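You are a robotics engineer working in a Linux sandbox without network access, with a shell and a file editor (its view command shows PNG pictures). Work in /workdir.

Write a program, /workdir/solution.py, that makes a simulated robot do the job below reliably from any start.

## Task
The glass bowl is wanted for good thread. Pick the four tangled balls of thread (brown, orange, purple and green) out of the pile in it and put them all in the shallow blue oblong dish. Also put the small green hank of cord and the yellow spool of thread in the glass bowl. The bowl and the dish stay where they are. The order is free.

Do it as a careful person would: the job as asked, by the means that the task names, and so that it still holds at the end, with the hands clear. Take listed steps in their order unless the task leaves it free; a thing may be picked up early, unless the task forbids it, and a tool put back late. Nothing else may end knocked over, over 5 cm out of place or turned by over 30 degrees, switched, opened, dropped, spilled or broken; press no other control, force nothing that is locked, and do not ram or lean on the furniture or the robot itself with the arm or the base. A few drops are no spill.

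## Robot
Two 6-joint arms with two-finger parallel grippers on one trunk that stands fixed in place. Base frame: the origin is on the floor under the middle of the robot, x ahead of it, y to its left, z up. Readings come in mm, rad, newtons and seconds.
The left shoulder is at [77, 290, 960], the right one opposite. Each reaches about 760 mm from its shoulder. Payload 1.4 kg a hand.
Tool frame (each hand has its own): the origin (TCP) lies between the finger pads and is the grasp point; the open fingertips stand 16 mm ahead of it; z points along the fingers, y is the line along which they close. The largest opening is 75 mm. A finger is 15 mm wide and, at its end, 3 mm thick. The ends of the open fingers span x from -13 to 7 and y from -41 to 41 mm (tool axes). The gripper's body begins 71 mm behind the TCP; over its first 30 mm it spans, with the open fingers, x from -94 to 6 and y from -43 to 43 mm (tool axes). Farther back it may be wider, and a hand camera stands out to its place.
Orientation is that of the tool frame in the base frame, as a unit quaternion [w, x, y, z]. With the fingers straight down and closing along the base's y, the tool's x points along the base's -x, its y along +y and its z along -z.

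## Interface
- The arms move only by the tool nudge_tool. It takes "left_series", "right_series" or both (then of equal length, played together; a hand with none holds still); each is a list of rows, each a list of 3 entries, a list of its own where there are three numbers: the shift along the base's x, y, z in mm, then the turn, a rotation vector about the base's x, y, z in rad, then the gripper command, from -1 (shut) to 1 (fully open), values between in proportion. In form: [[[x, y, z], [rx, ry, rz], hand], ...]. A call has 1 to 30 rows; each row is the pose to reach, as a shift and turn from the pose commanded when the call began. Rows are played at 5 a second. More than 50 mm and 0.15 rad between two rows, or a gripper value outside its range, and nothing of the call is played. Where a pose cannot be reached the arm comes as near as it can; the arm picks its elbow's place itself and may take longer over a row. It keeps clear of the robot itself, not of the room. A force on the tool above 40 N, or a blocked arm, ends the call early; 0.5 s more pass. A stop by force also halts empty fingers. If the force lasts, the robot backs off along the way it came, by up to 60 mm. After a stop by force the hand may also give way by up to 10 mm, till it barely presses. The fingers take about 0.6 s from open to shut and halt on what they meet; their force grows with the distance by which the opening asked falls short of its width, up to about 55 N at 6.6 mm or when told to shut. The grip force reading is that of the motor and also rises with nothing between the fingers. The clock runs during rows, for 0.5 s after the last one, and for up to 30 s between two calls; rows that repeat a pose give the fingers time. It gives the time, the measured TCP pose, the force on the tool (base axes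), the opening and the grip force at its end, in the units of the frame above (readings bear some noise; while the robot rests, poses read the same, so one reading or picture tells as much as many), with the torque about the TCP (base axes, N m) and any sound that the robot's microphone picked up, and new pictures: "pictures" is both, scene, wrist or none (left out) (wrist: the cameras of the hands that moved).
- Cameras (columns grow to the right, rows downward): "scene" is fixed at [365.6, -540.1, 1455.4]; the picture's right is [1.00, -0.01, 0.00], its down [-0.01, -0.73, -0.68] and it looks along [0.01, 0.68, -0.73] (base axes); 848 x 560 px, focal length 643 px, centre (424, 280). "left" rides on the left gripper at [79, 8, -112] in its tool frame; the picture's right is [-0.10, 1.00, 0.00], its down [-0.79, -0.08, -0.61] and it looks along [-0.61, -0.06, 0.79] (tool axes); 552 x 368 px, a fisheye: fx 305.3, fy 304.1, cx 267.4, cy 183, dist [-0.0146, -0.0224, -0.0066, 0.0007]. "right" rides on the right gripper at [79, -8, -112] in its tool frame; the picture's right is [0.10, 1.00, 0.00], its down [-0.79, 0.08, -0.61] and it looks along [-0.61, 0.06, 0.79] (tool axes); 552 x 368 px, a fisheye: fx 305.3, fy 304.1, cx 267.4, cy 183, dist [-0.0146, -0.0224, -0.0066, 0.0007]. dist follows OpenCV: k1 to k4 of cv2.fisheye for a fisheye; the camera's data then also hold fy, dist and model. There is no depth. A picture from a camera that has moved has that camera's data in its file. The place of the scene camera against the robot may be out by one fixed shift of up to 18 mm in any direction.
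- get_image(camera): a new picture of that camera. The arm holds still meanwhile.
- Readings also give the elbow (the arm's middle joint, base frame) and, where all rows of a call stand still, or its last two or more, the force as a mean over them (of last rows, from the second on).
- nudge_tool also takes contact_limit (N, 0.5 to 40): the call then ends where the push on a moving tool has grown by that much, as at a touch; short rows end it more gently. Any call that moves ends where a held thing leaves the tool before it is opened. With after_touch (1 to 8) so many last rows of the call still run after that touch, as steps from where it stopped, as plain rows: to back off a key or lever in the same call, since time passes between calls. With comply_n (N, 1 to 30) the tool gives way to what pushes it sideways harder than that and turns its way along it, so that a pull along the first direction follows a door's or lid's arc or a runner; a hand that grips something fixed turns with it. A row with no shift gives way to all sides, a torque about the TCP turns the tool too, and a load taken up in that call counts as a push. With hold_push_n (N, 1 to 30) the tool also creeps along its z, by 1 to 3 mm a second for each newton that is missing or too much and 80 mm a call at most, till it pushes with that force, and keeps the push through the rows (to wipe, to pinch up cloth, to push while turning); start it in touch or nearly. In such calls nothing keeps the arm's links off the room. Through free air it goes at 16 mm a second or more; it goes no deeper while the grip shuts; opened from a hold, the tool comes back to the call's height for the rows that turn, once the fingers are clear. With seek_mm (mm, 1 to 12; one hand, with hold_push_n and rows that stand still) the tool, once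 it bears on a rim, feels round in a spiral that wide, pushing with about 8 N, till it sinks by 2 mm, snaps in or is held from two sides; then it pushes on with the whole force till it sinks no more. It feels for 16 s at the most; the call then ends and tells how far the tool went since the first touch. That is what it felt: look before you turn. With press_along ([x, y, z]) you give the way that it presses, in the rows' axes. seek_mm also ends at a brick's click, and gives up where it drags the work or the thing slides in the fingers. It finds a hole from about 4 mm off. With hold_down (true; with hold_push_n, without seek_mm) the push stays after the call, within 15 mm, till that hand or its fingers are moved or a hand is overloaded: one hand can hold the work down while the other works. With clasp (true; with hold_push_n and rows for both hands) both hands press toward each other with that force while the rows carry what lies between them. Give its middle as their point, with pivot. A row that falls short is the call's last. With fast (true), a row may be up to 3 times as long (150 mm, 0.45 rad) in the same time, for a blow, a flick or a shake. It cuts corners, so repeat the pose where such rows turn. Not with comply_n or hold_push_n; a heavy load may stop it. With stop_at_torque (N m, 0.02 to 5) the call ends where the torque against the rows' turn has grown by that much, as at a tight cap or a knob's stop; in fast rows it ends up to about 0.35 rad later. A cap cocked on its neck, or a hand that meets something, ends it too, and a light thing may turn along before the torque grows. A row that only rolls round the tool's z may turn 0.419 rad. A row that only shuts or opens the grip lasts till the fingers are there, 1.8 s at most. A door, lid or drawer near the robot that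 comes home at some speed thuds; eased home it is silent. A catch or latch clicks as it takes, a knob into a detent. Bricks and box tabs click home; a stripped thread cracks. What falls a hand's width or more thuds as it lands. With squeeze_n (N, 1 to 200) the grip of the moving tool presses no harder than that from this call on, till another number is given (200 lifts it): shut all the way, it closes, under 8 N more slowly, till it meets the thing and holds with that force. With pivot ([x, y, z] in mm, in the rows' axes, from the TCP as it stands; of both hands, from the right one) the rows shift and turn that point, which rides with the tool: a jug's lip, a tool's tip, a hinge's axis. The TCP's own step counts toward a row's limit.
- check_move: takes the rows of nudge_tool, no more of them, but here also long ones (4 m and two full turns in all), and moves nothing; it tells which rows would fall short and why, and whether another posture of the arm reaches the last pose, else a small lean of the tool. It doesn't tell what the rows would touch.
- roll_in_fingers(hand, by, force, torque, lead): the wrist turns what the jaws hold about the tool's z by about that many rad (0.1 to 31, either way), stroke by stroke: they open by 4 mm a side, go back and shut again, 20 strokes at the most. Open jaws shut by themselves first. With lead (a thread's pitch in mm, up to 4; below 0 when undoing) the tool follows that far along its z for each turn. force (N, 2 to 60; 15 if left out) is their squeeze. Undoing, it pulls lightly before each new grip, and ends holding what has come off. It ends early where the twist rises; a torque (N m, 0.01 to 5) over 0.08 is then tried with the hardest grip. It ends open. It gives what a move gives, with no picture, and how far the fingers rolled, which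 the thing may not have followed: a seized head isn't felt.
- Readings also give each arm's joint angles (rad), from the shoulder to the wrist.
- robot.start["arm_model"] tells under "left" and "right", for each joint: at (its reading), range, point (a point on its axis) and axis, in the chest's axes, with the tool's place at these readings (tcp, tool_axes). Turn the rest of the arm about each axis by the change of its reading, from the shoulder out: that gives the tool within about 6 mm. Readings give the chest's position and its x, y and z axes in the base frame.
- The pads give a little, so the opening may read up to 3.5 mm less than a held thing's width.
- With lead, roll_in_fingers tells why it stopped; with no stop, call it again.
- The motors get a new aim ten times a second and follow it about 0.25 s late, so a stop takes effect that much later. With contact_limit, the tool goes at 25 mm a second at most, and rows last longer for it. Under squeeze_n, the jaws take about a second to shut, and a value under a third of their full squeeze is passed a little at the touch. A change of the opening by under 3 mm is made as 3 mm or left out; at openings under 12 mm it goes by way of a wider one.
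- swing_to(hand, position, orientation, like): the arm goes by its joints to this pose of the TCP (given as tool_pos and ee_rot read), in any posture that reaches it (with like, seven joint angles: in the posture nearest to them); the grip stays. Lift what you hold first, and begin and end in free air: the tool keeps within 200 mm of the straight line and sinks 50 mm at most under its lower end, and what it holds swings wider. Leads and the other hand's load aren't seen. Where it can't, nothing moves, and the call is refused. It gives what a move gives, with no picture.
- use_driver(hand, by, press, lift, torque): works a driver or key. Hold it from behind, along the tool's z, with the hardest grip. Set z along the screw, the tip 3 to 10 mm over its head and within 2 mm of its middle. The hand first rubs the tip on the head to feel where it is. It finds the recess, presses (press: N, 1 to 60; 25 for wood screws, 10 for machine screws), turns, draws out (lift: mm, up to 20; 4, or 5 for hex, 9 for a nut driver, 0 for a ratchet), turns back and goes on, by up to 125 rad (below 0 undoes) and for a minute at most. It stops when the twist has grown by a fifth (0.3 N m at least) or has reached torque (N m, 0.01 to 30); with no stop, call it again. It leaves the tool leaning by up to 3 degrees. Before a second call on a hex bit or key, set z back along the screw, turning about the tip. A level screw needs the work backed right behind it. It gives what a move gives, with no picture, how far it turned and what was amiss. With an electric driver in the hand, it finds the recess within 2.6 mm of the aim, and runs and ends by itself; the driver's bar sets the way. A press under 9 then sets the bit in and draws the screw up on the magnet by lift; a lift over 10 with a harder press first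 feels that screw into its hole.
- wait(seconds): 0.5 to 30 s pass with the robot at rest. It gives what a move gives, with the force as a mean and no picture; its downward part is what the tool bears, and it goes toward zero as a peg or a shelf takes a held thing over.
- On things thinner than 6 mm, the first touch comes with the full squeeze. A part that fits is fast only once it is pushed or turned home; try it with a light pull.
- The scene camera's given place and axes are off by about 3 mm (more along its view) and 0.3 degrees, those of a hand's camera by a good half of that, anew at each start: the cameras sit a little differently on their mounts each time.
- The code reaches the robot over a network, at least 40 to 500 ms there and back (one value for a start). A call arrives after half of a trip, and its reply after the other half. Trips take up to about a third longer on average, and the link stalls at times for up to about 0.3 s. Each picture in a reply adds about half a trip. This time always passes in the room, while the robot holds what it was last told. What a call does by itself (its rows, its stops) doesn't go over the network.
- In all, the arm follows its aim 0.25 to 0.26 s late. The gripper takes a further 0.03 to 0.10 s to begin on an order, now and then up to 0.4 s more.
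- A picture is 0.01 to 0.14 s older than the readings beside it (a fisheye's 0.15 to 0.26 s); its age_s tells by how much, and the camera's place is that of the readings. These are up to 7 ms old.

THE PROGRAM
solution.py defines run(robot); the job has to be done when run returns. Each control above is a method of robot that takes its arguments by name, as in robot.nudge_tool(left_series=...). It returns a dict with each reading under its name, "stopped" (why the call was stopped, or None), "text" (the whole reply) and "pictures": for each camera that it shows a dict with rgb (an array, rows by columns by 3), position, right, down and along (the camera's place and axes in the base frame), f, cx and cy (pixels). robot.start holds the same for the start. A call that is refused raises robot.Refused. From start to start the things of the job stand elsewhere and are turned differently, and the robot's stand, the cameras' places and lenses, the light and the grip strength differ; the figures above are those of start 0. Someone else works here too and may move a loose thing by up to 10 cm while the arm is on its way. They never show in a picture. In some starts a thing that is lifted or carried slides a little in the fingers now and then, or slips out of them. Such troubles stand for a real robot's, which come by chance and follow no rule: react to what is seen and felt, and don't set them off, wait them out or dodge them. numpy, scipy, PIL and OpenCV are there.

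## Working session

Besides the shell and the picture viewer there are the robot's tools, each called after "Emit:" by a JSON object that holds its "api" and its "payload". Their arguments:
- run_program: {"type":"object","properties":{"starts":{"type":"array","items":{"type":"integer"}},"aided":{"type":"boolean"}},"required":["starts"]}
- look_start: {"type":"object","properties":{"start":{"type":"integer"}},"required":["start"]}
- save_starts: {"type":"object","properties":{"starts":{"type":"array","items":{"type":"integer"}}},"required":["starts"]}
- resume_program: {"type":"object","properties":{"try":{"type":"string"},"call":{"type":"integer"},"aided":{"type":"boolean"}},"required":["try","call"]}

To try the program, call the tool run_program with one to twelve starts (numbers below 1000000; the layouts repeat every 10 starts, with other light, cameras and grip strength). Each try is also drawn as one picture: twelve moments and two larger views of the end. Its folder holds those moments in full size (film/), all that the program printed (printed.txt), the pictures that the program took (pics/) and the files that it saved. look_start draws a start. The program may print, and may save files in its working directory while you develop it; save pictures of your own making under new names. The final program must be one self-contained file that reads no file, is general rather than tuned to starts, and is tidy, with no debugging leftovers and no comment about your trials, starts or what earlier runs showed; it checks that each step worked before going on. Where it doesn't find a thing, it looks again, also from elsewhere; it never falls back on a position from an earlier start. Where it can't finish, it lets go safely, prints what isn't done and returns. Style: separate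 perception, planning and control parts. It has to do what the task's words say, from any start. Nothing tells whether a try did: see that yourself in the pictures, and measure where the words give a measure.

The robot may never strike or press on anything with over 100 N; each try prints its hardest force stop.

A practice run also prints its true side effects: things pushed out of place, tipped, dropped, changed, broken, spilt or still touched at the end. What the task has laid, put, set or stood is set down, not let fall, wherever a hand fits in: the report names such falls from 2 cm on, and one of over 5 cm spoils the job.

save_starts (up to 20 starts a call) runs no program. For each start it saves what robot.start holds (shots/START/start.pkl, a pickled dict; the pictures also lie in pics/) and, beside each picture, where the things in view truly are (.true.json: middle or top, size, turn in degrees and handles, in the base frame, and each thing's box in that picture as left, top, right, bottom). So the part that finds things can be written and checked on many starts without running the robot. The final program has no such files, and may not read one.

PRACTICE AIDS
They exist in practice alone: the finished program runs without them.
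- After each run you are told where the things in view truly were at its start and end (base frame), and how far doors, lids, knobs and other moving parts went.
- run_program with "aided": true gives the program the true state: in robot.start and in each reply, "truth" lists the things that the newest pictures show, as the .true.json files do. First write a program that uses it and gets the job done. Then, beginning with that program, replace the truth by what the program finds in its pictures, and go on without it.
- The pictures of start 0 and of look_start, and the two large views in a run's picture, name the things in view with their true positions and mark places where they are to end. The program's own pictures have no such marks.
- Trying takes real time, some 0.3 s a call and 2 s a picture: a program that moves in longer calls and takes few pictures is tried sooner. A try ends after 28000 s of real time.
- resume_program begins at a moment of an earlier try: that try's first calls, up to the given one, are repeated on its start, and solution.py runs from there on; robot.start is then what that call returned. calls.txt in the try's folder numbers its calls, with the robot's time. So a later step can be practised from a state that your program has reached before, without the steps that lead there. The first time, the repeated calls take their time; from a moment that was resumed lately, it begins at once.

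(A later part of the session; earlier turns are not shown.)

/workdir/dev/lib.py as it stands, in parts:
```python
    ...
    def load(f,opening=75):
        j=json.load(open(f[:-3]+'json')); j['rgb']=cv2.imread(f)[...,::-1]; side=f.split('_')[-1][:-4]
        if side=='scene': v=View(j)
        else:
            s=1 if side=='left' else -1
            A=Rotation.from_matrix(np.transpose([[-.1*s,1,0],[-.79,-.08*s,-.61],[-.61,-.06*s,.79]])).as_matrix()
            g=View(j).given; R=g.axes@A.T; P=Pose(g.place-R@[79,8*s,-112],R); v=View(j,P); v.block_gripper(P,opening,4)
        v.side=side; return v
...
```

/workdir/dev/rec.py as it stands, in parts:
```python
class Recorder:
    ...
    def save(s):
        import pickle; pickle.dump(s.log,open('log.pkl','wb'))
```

```bash
cd /workdir; ls runs/017_start81 runs/017_start81/pics | head -30; cat runs/017_start81/printed.txt; grep -n "did not get to its place" -B32 -A8 solution.py
```

```text
runs/017_start81:
calls.txt
film
film.png
pics
printed.txt
solution.py

runs/017_start81/pics:
000_left.json
000_left.png
000_right.json
000_right.png
000_scene.json
000_scene.png
004_scene.json
004_scene.png
006_left.json
006_left.png
009_left.json
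009_left.png
012_left.json
012_left.png
016_right.json
016_right.png
018_right.json
018_right.png
021_right.json
021_right.png
024_right.json
Setback: the brown ball is not where it was set down
Setback: the left hand did not get to its place
Done: the four balls are in the dish; the hank and the spool are in the bowl.
1375-        shares = np.linspace(0, 1, count + 1)[1:, None]
1376-        swept = kinematics.pose(first + shares * (last - first))
1377-        line = Pose(start.place + shares * (goal.place - start.place), swept.axes)
1378-        if kinematics.leeway(line).min() < min(8.0, kinematics.leeway(start), kinematics.leeway(goal)) - 1:
1379-            line.place[:, :2] = swept.place[:, :2]
1380-        return kinematics.solve(line)[0]
1381-
1382-    def move(self, *goals, stride=25.0, opening=None):
1383-        """Go through true poses and come to rest at the last. Raises a Setback if the arm is stopped on the way."""
1384-        if opening is not None:
1385-            self.grip_command = 2 * opening / WIDEST_OPENING - 1
1386-        poses = [self.reading] + [self.as_read(goal) for goal in goals]
1387-        path = np.vstack([self.way(start, goal, stride) for start, goal in zip(poses, poses[1:])])
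1388-        before_last = path[-2] if len(path) > 1 else self.kinematics.solve(self.reading)[0]
1389-        path = np.vstack([path[:-1], 0.3 * before_last + 0.7 * path[-1], path[-1], path[-1], path[-1]])
1390-        while len(path):
1391-            path = path[self._play(path):]
1392-
1393-    def rise_to(self, height):
1394-        for _ in range(2):
1395-            if self.pose.place[2] < height - 8:
1396-                self.move(self.pose.at_height(height), stride=15.0)
1397-
1398-    def come_down_to(self, goal, tolerance=8.0):
1399-        """From a little over a pose, get in line with it and sink to it."""
1400-        for _ in range(2):
1401-            if length((self.pose.place - goal.place)[:2]) > 2.5:
1402-                self.move(goal.at_height(max(self.pose.place[2] - 5, goal.place[2] + 10)), stride=8.0)
1403-        self.move(goal, stride=7.0)
1404-        if 2.5 < self.pose.place[2] - goal.place[2] < 8:  # held up by friction; any more, and something is in the way
1405-            self.move(goal, stride=7.0)
1406-        if length(self.pose.place - goal.place) > tolerance:
1407:            raise Setback(f"the {self.side} hand did not get to its place")
1408-
1409-    def _play(self, path):
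1410-        """Play as many rows of the path as one call takes, and tell how many those were."""
1411-        before = self.kinematics.solve(self.reading)[0]
1412-        origin = last = self.kinematics.pose(before + self.lead)
1413-        commanded, lead, rows, played = before + self.lead, self.lead, [], 0
1414-        for angles in path:
1415-            lead = np.clip(lead + 6 * (angles - before), -self.FRICTION_LAG, self.FRICTION_LAG)
```

```bash
cd /workdir; cut -c1-170 runs/017_start81/calls.txt | sed -n 85,175p
```

```text
85 204.5 s nudge_tool
86 204.7 s get_image
87 207.1 s nudge_tool
88 209.3 s nudge_tool
89 212.0 s nudge_tool
90 216.3 s nudge_tool
91 216.4 s get_image
92 216.9 s get_image
93 220.3 s nudge_tool
94 222.4 s nudge_tool
95 224.1 s nudge_tool
96 226.4 s nudge_tool
97 228.1 s nudge_tool
98 228.3 s get_image
99 233.0 s nudge_tool
100 236.5 s nudge_tool
101 236.7 s get_image
102 240.5 s nudge_tool
103 240.7 s get_image
104 243.0 s nudge_tool
105 245.5 s nudge_tool
106 247.2 s nudge_tool
107 250.5 s nudge_tool
108 250.7 s get_image
109 254.1 s nudge_tool
110 254.3 s get_image
111 258.0 s nudge_tool
112 258.2 s get_image
113 263.5 s nudge_tool
114 263.7 s get_image
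115 269.0 s nudge_tool
116 272.5 s nudge_tool
117 272.7 s get_image
118 276.6 s nudge_tool
119 276.8 s get_image
120 282.3 s nudge_tool
121 282.5 s get_image
122 292.3 s nudge_tool
123 295.6 s nudge_tool
124 295.8 s get_image
125 300.2 s nudge_tool
126 300.4 s get_image
127 302.1 s nudge_tool
128 304.1 s nudge_tool
129 306.6 s nudge_tool
130 309.4 s nudge_tool
131 312.7 s nudge_tool
132 312.9 s get_image
133 313.3 s get_image
134 317.1 s nudge_tool
135 319.5 s nudge_tool
136 321.2 s nudge_tool
137 323.5 s nudge_tool
138 325.4 s nudge_tool
139 325.6 s get_image
140 332.5 s nudge_tool
141 332.7 s get_image
142 336.1 s nudge_tool
143 336.3 s get_image
144 338.6 s nudge_tool
145 341.9 s nudge_tool
146 344.5 s nudge_tool
147 347.4 s nudge_tool
148 347.6 s get_image
149 348.0 s get_image
150 355.4 s nudge_tool
151 358.9 s nudge_tool
152 360.8 s nudge_tool
153 362.6 s nudge_tool
154 364.7 s nudge_tool
155 366.3 s nudge_tool
156 368.0 s nudge_tool
157 368.1 s get_image
158 373.2 s nudge_tool
159 373.4 s get_image
160 376.8 s nudge_tool
161 377.0 s get_image
162 380.8 s nudge_tool
163 380.9 s get_image
164 386.2 s nudge_tool
165 386.6 s get_image
166 391.9 s nudge_tool
167 395.4 s nudge_tool
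168 395.6 s get_image
169 399.5 s nudge_tool
170 399.7 s get_image
171 405.0 s nudge_tool
172 405.2 s get_image
173 414.7 s nudge_tool
```

```bash
cd /workdir; f=$(ls shots/0/pics/*scene*.true.json shots/0/*scene*.true.json 2>/dev/null | head -1); python - "$f" <<'E'
import json,sys
d=json.load(open(sys.argv[1]))
items=d if isinstance(d,list) else d.get('things',d)
for t in items:
    s=json.dumps(t)
    if any(k in s for k in('dish','bowl','tangle','hank','spool')): print(s[:330])
E
grep -n "^DISH\|^BOWL\|^BALL" solution.py
```

```text
{"name": "thread tangle", "centre": [521.0, 54.0, 798.0], "size": [33.0, 36.0, 36.0], "yaw": -93.0, "tilt": 13, "foot_top_z": [776.0, 820.0], "box": [520, 271, 549, 302]}
{"name": "washing tablet dish", "centre": [470.0, -139.0, 750.0], "size": [200.0, 100.0, 15.0], "yaw": -90.0, "tilt": 0, "foot_top_z": [742.0, 757.0], "box": [465, 358, 564, 507]}
{"name": "thread tangle", "centre": [520.0, 26.0, 767.0], "size": [34.0, 35.0, 36.0], "yaw": -90.0, "tilt": 0, "foot_top_z": [749.0, 785.0], "box": [520, 301, 549, 332]}
{"name": "thread tangle", "centre": [541.0, 62.0, 767.0], "size": [35.0, 35.0, 35.0], "yaw": -90.0, "tilt": 0, "foot_top_z": [749.0, 785.0], "box": [540, 282, 561, 310]}
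{"name": "thread tangle", "centre": [499.0, 63.0, 767.0], "size": [36.0, 35.0, 36.0], "yaw": -90.0, "tilt": 0, "foot_top_z": [749.0, 785.0], "box": [503, 282, 528, 311]}
{"name": "cord hank", "centre": [590.0, 235.0, 754.0], "size": [50.0, 28.0, 22.0], "yaw": -160.0, "tilt": 10, "foot_top_z": [740.0, 768.0], "box": [549, 212, 571, 232]}
{"name": "glass bowl", "centre": [520.0, 50.0, 768.0], "size": [150.0, 146.0, 51.0], "yaw": -90.0, "tilt": 0, "foot_top_z": [742.0, 794.0], "box": [481, 254, 589, 341]}
{"name": "thread spool", "centre": [432.0, 159.0, 770.0], "size": [28.0, 27.0, 56.0], "yaw": -160.0, "tilt": 0, "foot_top_z": [742.0, 798.0], "box": [456, 229, 476, 268]}
599:BALL_COLOURS = ("brown", "orange", "purple", "green")
```

View /workdir/runs/017_start81/film.png

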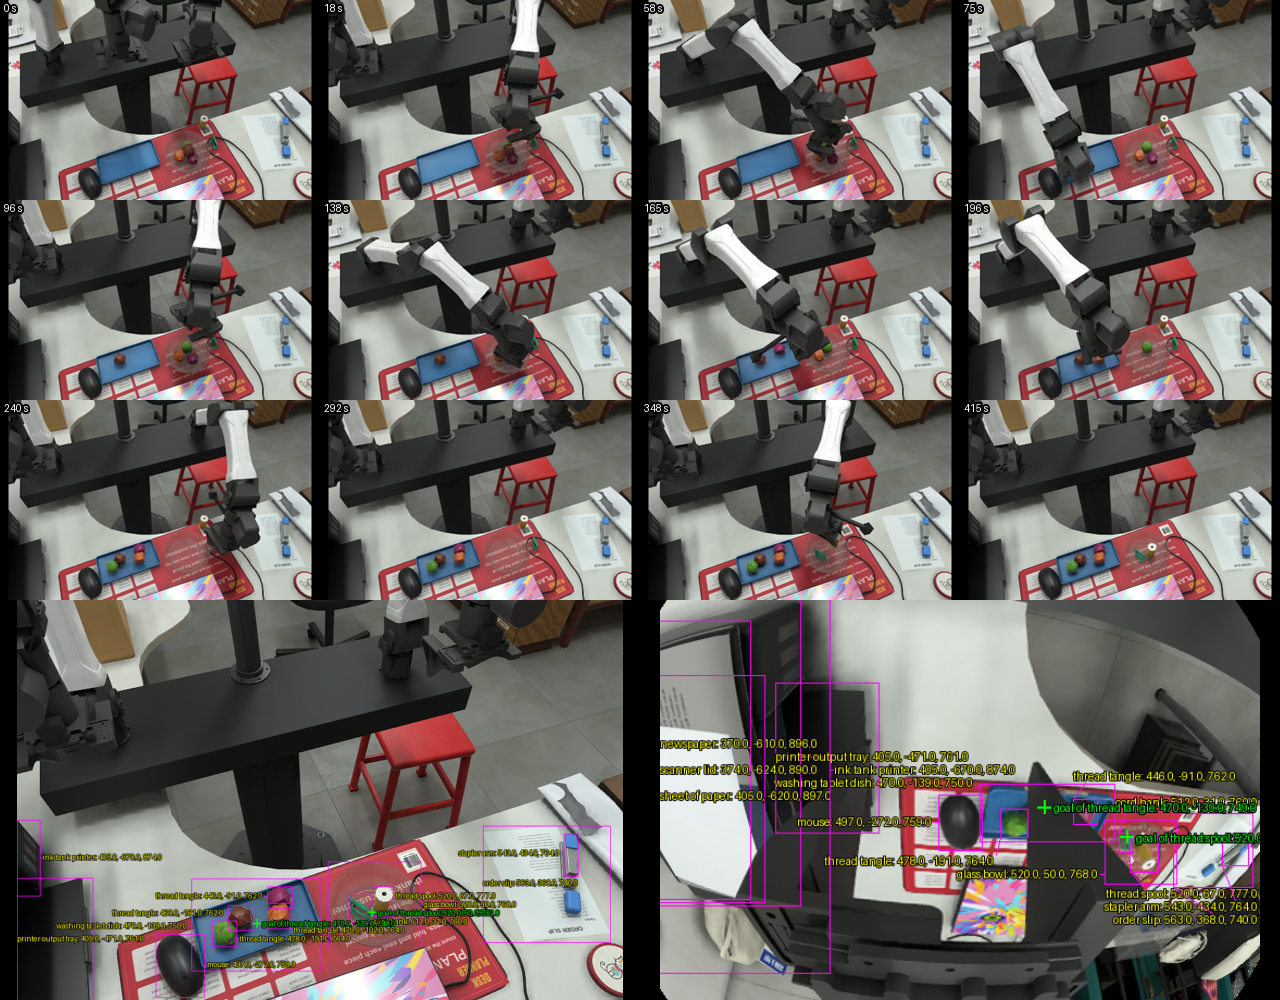

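```bash
cd /workdir; sed -n '1455,1751p' solution.py
```

```text
MOST_SURVEYS_IN_A_ROW, MOST_ROUNDS = 4, 80


@dataclass
class Load:
    """A thing in a hand: the grip that took it, its pose in the tool's frame, and where it could not be set down."""
    grip: Step
    hold: Pose
    blocked: list = field(default_factory=list)
    setbacks: int = 0


class Job:
    def __init__(self, robot):
        self.link = Link(robot)
        self.arms = {side: Arm(self.link, side) for side in SIDES}
        self.world = World()
        self.arms_out = set(self.arms.values())
        self.load = None
        self.surveys_in_a_row = 0  # since a hand last went for something
        self.unsure = True  # of where things are

    @property
    def desk_height(self):
        return USUAL_DESK_HEIGHT if self.world.map is None else self.world.map.height

    # Moving and looking

    def park(self, arm):
        if arm in self.arms_out:
            arm.rise_to(self.desk_height + FREE_AIR)
            place = np.array([230.0, np.copysign(310.0, arm.kinematics.base[1]), 1000.0])
            arm.move(Pose(place, arm.kinematics.tool_axes(0.0, 0.05, 0.0, 0.0)), stride=35.0, opening=WIDEST_OPENING)
            self.arms_out.remove(arm)

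    def park_all(self, but=None):
        for arm in self.arms.values():
            if arm is not but:
                self.park(arm)

    def travel(self, arm, goal, opening=WIDEST_OPENING):
        """Take an empty hand through free air to a pose there, with the other arm out of the way."""
        self.park_all(but=arm)
        self.arms_out.add(arm)
        arm.rise_to(self.desk_height + FREE_AIR)
        arm.move(goal, stride=30.0, opening=opening)

    def hand_view(self, arm):
        view = View(self.link.picture(arm.side), arm.reading)
        view.block_gripper(arm.reading, arm.opening, 4)
        view.correct(arm.error.at(arm.reading))
        return view

    def register(self, arm, view):
        """Find a hand's picture in the map of the desk, and learn from that where the hand truly is."""
        if self.world.map.register(view, pose_spread(6, 1.5) if len(arm.error.angles) else pose_spread(12, 3.5)):
            arm.error.learn(view.tool, view.error)

    def look(self, arm):
        view = self.hand_view(arm)
        self.register(arm, view)
        return view

    def scene_view(self):
        view = View(self.link.picture("scene"))
        if self.world.map is not None:
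            view.correct(self.world.map.scene.error)
        for arm in self.arms.values():
            shoulder, elbow, wrist = arm.limbs
            for ends in ((shoulder, elbow), (elbow, wrist), (wrist, arm.pose.to_base(CAMERA_IN_TOOL))):
                view.block_link(*ends, 45.0)
            view.block_gripper(arm.pose, arm.opening, 4)
        return view

    def survey(self):
        """Look the desk over with all cameras, from other places if it is done again, and find everything anew."""
        self.park_all()
        scene = self.scene_view()
        vary = np.sin(np.array([4.0, 4.6, 0.8, 2.2]) * self.surveys_in_a_row) * [35, 45, 20, 0.3]
        self.surveys_in_a_row += 1
        looks = []
        for side, arm in self.arms.items():
            for x, y, distance, roll in SURVEY[side] + vary:
                self.travel(arm, viewing_pose(arm, np.array([x, y, self.desk_height]), distance, roll))
                looks.append((arm, self.hand_view(arm) if self.world.map is None else self.look(arm)))
        views = self.build_map(scene, looks) if self.world.map is None else [view for _, view in looks]
        self.world.locate_all([scene] + views)
        self.unsure = False

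    def build_map(self, scene, looks):
        """Map the print on the desk from the first pictures; give those of the hands that found their place in it."""
        desk, placed = DeskMap(scene, USUAL_DESK_HEIGHT), []
        for _ in range(2):
            new = [(arm, view) for arm, view in looks
                   if (arm, view) not in placed and desk.register(view, pose_spread(12, 3.5))]
            placed += new
            if new:
                desk.extend([view for _, view in placed])
        if len({arm for arm, _ in placed}) < len(self.arms):
            raise Setback("the print on the desk was not recognised")
        self.world.map = desk
        for arm, view in placed:
            arm.error.learn(view.tool, view.error)
        return [view for _, view in placed]

    # Deciding

    def next_grip(self):
        """The grip to make next, if there is one. The balls come out, top down, before anything goes in the bowl."""
        world = self.world
        if None in (world.bowl.pose, world.dish.pose, world.laptop.pose):
            return None
        waiting = [thing for thing in world.loose
                   if thing.pose is not None and not world.is_home(thing) and len(thing.tried) < MOST_TRIES]
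        on_top = [thing for thing in waiting if not any(world.lies_on(other, thing) for other in waiting)]
        ball_missing = any(ball.pose is None for ball in world.balls) and self.surveys_in_a_row < 2
        for group in (world.balls,) if ball_missing else (world.balls, [world.hank], [world.spool]):
            grips = [plan_grip(world, arm, thing) for thing in group if thing in on_top for arm in self.arms.values()]
            grips = [replace(grip, cost=grip.cost - 2 * (grip.arm in self.arms_out)) for grip in grips if grip]
            if cheapest(grips):
                return cheapest(grips)
        return None

    # Picking up and setting down

    def pick_up(self, grip):
        world, arm, thing = self.world, grip.arm, grip.thing
        self.surveys_in_a_row = 0
        self.travel(arm, backed_off(grip.tool, self.desk_height), grip.opening)
        if not world.look_closer(thing, self.look(arm)):
            thing.tried.append(grip.tool.axes)
            raise Setback(f"the {thing.name} is not where it was")
        grip = plan_grip(world, arm, thing, stay=True) or grip
        cramped = grip.cost > CRAMPED and world.lies_on_desk(thing) and len(thing.tried) % 3 < 2
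        drag = plan_drag(world, arm, thing) if cramped else None
        if drag is not None:
            self.drag(*drag)
            return
        self.close_on(grip)
        if not SHUT_ON_NOTHING < arm.opening < 2 * thing.radius + 9:
            arm.set_fingers(grip.opening)
            raise Setback(f"the fingers did not get a proper grip on the {thing.name}")
        hold = arm.pose.relate(thing.pose)
        self.load = Load(grip, Pose(hold.place * [1, 0, 1], hold.axes))

    def close_on(self, grip):
        """From free air, come down over a thing, aim again from a close picture, and shut the fingers on it."""
        arm, thing = grip.arm, grip.thing
        thing.tried.append(grip.tool.axes)
        arm.move(grip.tool.at_height(arm.pose.place[2] - 10), grip.tool.shifted(25 * UP),
                 stride=15.0, opening=grip.opening)
        aimed_at = thing.pose.place
        if not thing.follow(self.look(arm)) or length(thing.pose.place - aimed_at) > 11:
            raise Setback(f"the {thing.name} is not under the fingers")
        shift, across = thing.pose.place - aimed_at, unit(grip.tool.axes[:, 1] * [1, 1, 0])
        shift = (shift + across * (across @ shift)) / 2  # one picture tells more across its view than along it
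        thing.pose.place = aimed_at + shift
        grip.tool = grip.tool.shifted(shift)
        arm.come_down_to(grip.tool)
        arm.set_fingers(0.0, thing.squeeze)

    def drag(self, pinch, shift):
        """Drag a thing along the desk; the next survey shows where it has got to."""
        self.close_on(pinch)
        pinch.arm.move(pinch.arm.pose.shifted(shift + 3 * UP), stride=6.0)
        pinch.arm.set_fingers(pinch.opening)
        self.unsure = True

    def set_down(self):
        world, load = self.world, self.load
        arm, thing = load.grip.arm, load.grip.thing
        home = world.home_of(thing)
        release = self.carry_home()
        for _ in range(3):
            views = [self.look(arm), self.scene_view()]
            load.hold = thing.in_fingers(views[0], load.hold) or load.hold
            if home.follow(views):
                break
            world.find_again(home, views)
            release = self.carry_home()
        else:
            raise Setback(f"the {home.name} is not where it was")
        world.follow_neighbours(thing, release.tool.place, views[0])
        release = self.plan_release()
        load.blocked.append(release.tool.carry(load.hold).place)  # it counts only if this try fails
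        arm.move(release.tool.at_height(max(arm.pose.place[2], release.tool.place[2] + 16)),
                 release.tool.shifted(16 * UP), stride=12.0)
        self.let_go(release)
        arm.rise_to(self.desk_height + FREE_AIR - 30)
        arm.move(backed_off(release.tool, self.desk_height))
        view = self.look(arm)
        if thing.follow(view) and world.is_home(thing):
            return
        if thing.in_fingers(view, load.hold):
            arm.set_fingers(0.0, thing.squeeze)
            self.load = load
        raise Setback(f"the {thing.name} is not where it was set down")

    def plan_release(self):
        grip, hold = self.load.grip, self.load.hold
        width = max(grip.arm.opening, np.ptp(hold.to_base(grip.thing.surface)[:, 1]))
        opening = min(width + 13 + 6 * self.load.setbacks, WIDEST_OPENING)
        release = plan_release(self.world, grip.arm, grip.thing, hold, opening, self.load.blocked)
        if release is None:
            raise Setback(f"there is no way to set the {grip.thing.name} down")
        return release

    def carry(self, release):
        arm = release.arm
        height = carrying_height(self.world, arm, release.thing, self.load.hold, arm.pose, release.tool)
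        height = max(height, release.tool.place[2] + 25)
        arm.rise_to(height)
        self.check_hold()
        arm.move(release.tool.at_height(height), stride=18.0)
        self.check_hold()

    def check_hold(self):
        if self.load.grip.arm.opening < SHUT_ON_NOTHING:
            raise Setback(f"the {self.load.grip.thing.name} has slipped out")

    def carry_home(self):
        release = self.plan_release()
        self.carry(release)
        return release

    def let_go(self, release):
        release.arm.come_down_to(release.tool, 8.0 + 3 * self.load.setbacks)
        self.check_hold()
        release.thing.pose = release.arm.pose.carry(self.load.hold)
        release.arm.set_fingers(release.opening)
        self.load = None

    def put_back(self):
        """Set what the hand holds down where it was picked up, or failing that straight under the hand."""
        grip = self.load.grip
        try:
            self.carry(grip)
            grip.arm.move(grip.tool.shifted(16 * UP), stride=12.0)
            self.let_go(grip)
        except Setback as setback:
            print(f"Could not put the {grip.thing.name} back: {setback}")
            grip.arm.set_fingers(grip.opening)
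            self.load = None
        self.unsure = True

    # The whole

    def recover(self, setback):
        print(f"Setback: {setback}")
        if self.load is not None and self.load.grip.arm.opening < SHUT_ON_NOTHING:
            self.load = None
        if self.load is None:
            self.unsure = True
        else:
            self.load.setbacks += 1

    def undone(self):
        return [thing for thing in self.world.loose if not self.world.is_home(thing)]

    def advance(self):
        """Take the next step. Tells whether there may be more to do."""
        grip = None if self.load or self.unsure else self.next_grip()
        surveys_due = MOST_SURVEYS_IN_A_ROW if self.undone() or self.unsure else 1
        if self.load and self.load.setbacks < MOST_SETBACKS:
            self.set_down()
        elif self.load:
            self.put_back()
        elif grip:
            self.pick_up(grip)
        elif self.surveys_in_a_row < surveys_due:
            self.survey()
        else:
            return False
        return True

    def run(self):
        for _ in range(MOST_ROUNDS):
            try:
                if not self.advance():
                    break
            except Setback as setback:
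                self.recover(setback)
        if self.load is not None:
            self.put_back()
        try:
            self.park_all()
        except Setback as setback:
            print(f"Not done: the hands are not parked, {setback}")
        for thing in self.undone():
            print(f"Not done: the {thing.name} " + ("was not found" if thing.pose is None
                                                    else f"is not in the {self.world.home_of(thing).name}"))
        if not self.undone():
            print("Done: the four balls are in the dish; the hank and the spool are in the bowl.")


def run(robot):
    Job(robot).run()
```

```bash
cd /workdir; ls runs/017_start81/pics/*.png | xargs -n1 basename | tr '\n' ' '; echo; ls runs/017_start84/pics/*.png | xargs -n1 basename | tr '\n' ' '; cat runs/017_start81/pics/132*.json
```

```text
000_left.png 000_right.png 000_scene.png 004_scene.png 006_left.png 009_left.png 012_left.png 016_right.png 018_right.png 021_right.png 024_right.png 026_right.png 033_right.png 034_scene.png 041_right.png 044_scene.png 046_left.png 049_left.png 052_left.png 056_right.png 059_right.png 061_right.png 064_right.png 066_right.png 074_right.png 075_scene.png 082_right.png 085_right.png 087_right.png 095_right.png 097_scene.png 104_right.png 106_right.png 108_right.png 114_right.png 115_scene.png 121_right.png 125_left.png 128_left.png 133_scene.png 135_left.png 137_left.png 139_left.png 143_right.png 145_right.png 147_right.png 151_left.png 153_left.png 160_left.png 161_scene.png 167_left.png 170_left.png 172_left.png 177_left.png 178_scene.png 187_left.png 189_scene.png 191_left.png 193_left.png 195_left.png 199_right.png 201_right.png 203_right.png 
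000_left.png 000_right.png 000_scene.png 004_scene.png 006_left.png 009_left.png 012_left.png 016_right.png 018_right.png 022_right.png 025_right.png 027_right.png 037_right.png 038_scene.png 047_right.png 050_scene.png 052_left.png 055_left.png 058_left.png 062_right.png 064_right.png 067_right.png 070_right.png 072_right.png 078_right.png 080_scene.png 087_right.png 089_right.png 092_right.png 100_right.png 102_scene.png 109_right.png 111_right.png 113_right.png 120_right.png 121_scene.png 130_right.png 133_left.png 137_left.png 146_scene.png 148_left.png 150_left.png 152_left.png 156_right.png 158_right.png 160_right.png 164_left.png 166_left.png 174_left.png 175_scene.png 181_left.png 182_scene.png 189_left.png 192_left.png 194_left.png 199_left.png 200_scene.png 207_left.png 209_scene.png 211_left.png 213_left.png 215_left.png 218_right.png 221_right.png 223_right.png cat: 'runs/017_start81/pics/132*.json': No such file or directory
```

```bash
cd /workdir; python - <<'E'
from PIL import Image, ImageDraw
import json
def sheet(run,names,out):
    ims=[Image.open(f'runs/{run}/pics/{n}.png').convert('RGB').resize((552,368)) for n in names]
    S=Image.new('RGB',(552*3,368*((len(ims)+2)//3)))
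    for i,(n,im) in enumerate(zip(names,ims)):
        ImageDraw.Draw(im).text((4,4),run+' '+n,fill=(255,255,0)); S.paste(im,(552*(i%3),368*(i//3)))
        j=json.load(open(f'runs/{run}/pics/{n}.json')); print(run,n,j.get('position'))
    S.save(out)
sheet('017_start81',['125_left','128_left','133_scene','151_left','153_left','160_left'],'dev/chk81.png')
sheet('017_start84',['166_left','174_left','175_scene','181_left','182_scene','189_left'],'dev/chk84.png')
E
```

```text
017_start81 125_left [407.3, 207.8, 962.9]
017_start81 128_left [422.0, 178.6, 886.8]
017_start81 133_scene [827.8, -148.2, 1496.8]
017_start81 151_left [336.1, 233.3, 921.9]
017_start81 153_left [410.7, 208.0, 856.2]
017_start81 160_left [413.0, 46.1, 926.9]
017_start84 166_left [521.7, 194.0, 826.8]
017_start84 174_left [429.7, 101.5, 909.2]
017_start84 175_scene [642.2, 499.4, 1434.7]
017_start84 181_left [425.0, 131.4, 871.0]
017_start84 182_scene [642.2, 499.4, 1434.7]
017_start84 189_left [410.5, 166.7, 935.9]
```

View /workdir/dev/chk81.png

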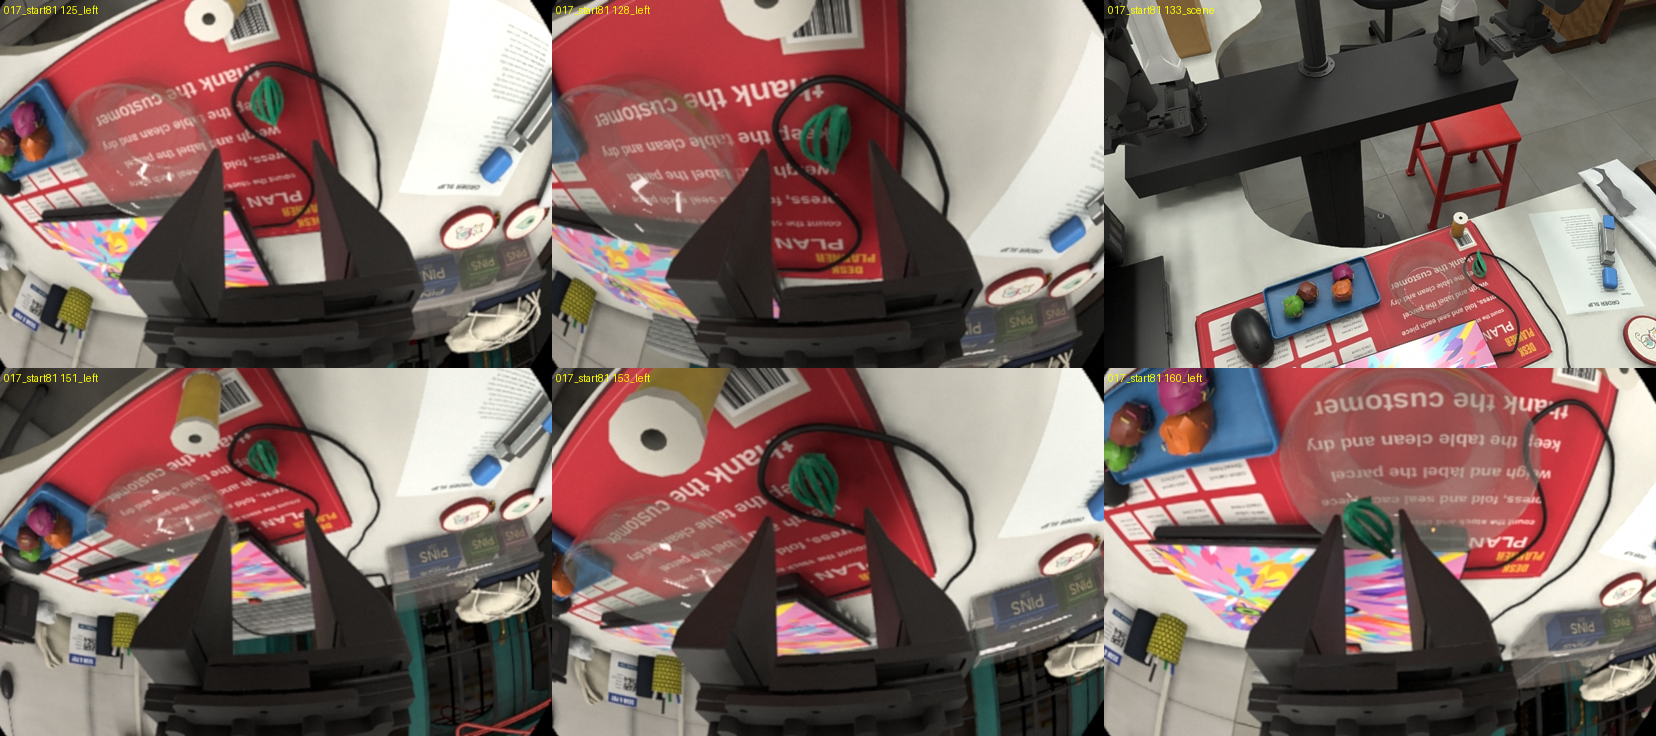

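View /workdir/dev/chk84.png

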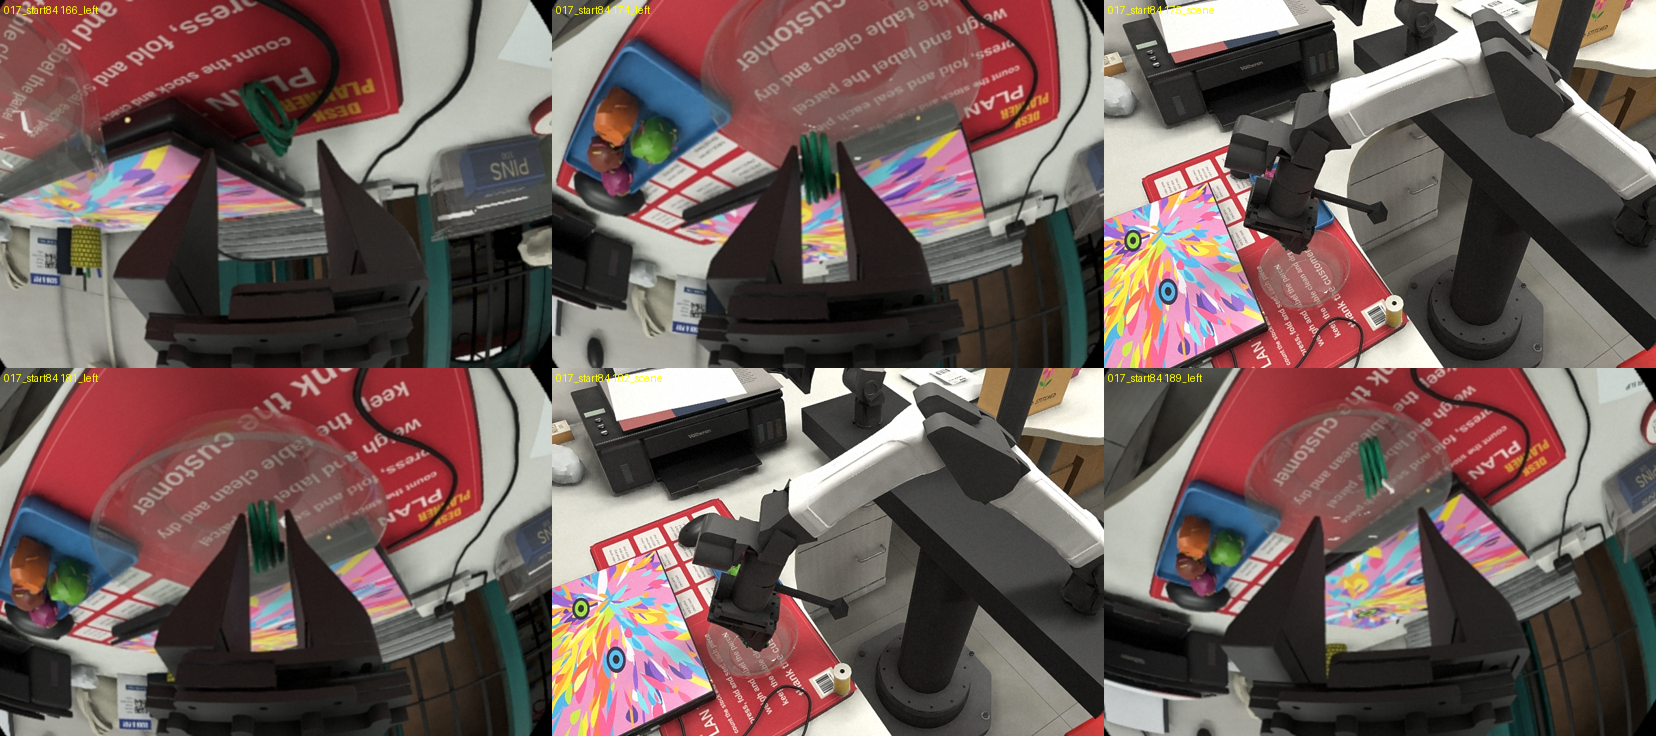

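```bash
cd /workdir; for d in runs/016_start* runs/017_start*; do cmp -s $d/solution.py solution.py && s=same || s=DIFFERENT; echo "$d $s scene pics: $(ls $d/pics/*scene.png | wc -l) | $(grep -c Setback $d/printed.txt) setbacks | $(tail -1 $d/printed.txt | cut -c1-5)"; done
python - <<'E'
import numpy as np
# true end positions as reported: dish, balls, bowl, hank, spool
R={72:((470,-139),[(456,-176,765),(456,-104,764),(492,-98,764),(501,-195,764)],(520,50),(519,27,760),(521,67,777)),
76:((470,-189),[(461,-232,764),(485,-206,764),(441,-154,764),(491,-151,764)],(520,0),(502,-19,763),(524,20,777)),
77:((520,-89),[(503,-59,764),(549,-53,764),(541,-121,764),(507,-131,764)],(570,100),(575,77,762),(562,116,777)),
78:((471,-140),[(440,-184,764),(459,-106,764),(493,-101,764),(499,-183,764)],(520,50),(542,41,764),(496,56,777)),
74:((470,-139),[(441,-185,766),(484,-183,764),(443,-105,764),(481,-105,764)],(520,50),(517,32,763),(536,65,777)),
70:((470,-139),[(476,-186,764),(449,-153,764),(443,-107,764),(490,-100,764)],(520,50),(504,63,763),(536,28,777)),
81:((470,-139),[(460,-161,762),(479,-102,764),(446,-91,762),(478,-191,764)],(520,50),(512,31,760),(520,67,777)),
83:((520,-189),[(508,-226,765),(535,-255,764),(495,-154,764),(538,-147,765)],(570,0),(582,13,760),(543,-10,777)),
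85:((471,-140),[(467,-171,762),(498,-66,763),(455,-103,764),(498,-127,764)],(520,50),(541,36,763),(502,56,777)),
89:((470,-189),[(499,-230,767),(447,-156,764),(445,-237,764),(481,-161,766)],(520,0),(506,-12,760),(525,15,777)),
87:((520,-89),[(500,-62,764),(545,-37,762),(542,-121,764),(507,-131,764)],(570,100),(571,119,760),(548,79,777)),
84:((470,-139),[(460,-160,762),(447,-105,764),(484,-192,764),(486,-105,764)],(520,50),(533,67,763),(508,36,777))}
for k,(d,b,w,h,s) in R.items():
    b=np.array(b); o=np.abs(b[:,:2]-d).max(0)
    print(k,'balls: gap to the dish edge',(np.array([50,100])-18-o).min(),'top z',b[:,2].max(),'| hank, spool from the bowl middle (radius 73): %.0f %.0f'%(np.hypot(*(np.array(h[:2])-w)),np.hypot(*(np.array(s[:2])-w))))
E
grep -nE "open\(|pickle|np\.load|imread|imwrite|truth" solution.py | head
```

```text
runs/016_start70 same scene pics: 10 | 1 setbacks | Done:
runs/016_start72 same scene pics: 9 | 0 setbacks | Done:
runs/016_start74 same scene pics: 11 | 1 setbacks | Done:
runs/016_start76 same scene pics: 9 | 0 setbacks | Done:
runs/016_start77 same scene pics: 10 | 0 setbacks | Done:
runs/016_start78 same scene pics: 9 | 0 setbacks | Done:
runs/017_start81 same scene pics: 11 | 2 setbacks | Done:
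runs/017_start83 same scene pics: 9 | 0 setbacks | Done:
runs/017_start84 same scene pics: 12 | 2 setbacks | Done:
runs/017_start85 same scene pics: 10 | 1 setbacks | Done:
runs/017_start87 same scene pics: 11 | 1 setbacks | Done:
runs/017_start89 same scene pics: 10 | 1 setbacks | Done:
72 balls: gap to the dish edge 1 top z 765 | hank, spool from the bowl middle (radius 73): 23 17
76 balls: gap to the dish edge 3 top z 764 | hank, spool from the bowl middle (radius 73): 26 20
77 balls: gap to the dish edge 3 top z 764 | hank, spool from the bowl middle (radius 73): 24 18
78 balls: gap to the dish edge 1 top z 764 | hank, spool from the bowl middle (radius 73): 24 25
74 balls: gap to the dish edge 3 top z 766 | hank, spool from the bowl middle (radius 73): 18 22
70 balls: gap to the dish edge 5 top z 764 | hank, spool from the bowl middle (radius 73): 21 27
81 balls: gap to the dish edge 8 top z 764 | hank, spool from the bowl middle (radius 73): 21 17
83 balls: gap to the dish edge 7 top z 765 | hank, spool from the bowl middle (radius 73): 18 29
85 balls: gap to the dish edge 5 top z 764 | hank, spool from the bowl middle (radius 73): 25 19
89 balls: gap to the dish edge 3 top z 767 | hank, spool from the bowl middle (radius 73): 18 16
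87 balls: gap to the dish edge 7 top z 764 | hank, spool from the bowl middle (radius 73): 19 30
84 balls: gap to the dish edge 9 top z 764 | hank, spool from the bowl middle (radius 73): 21 18
```

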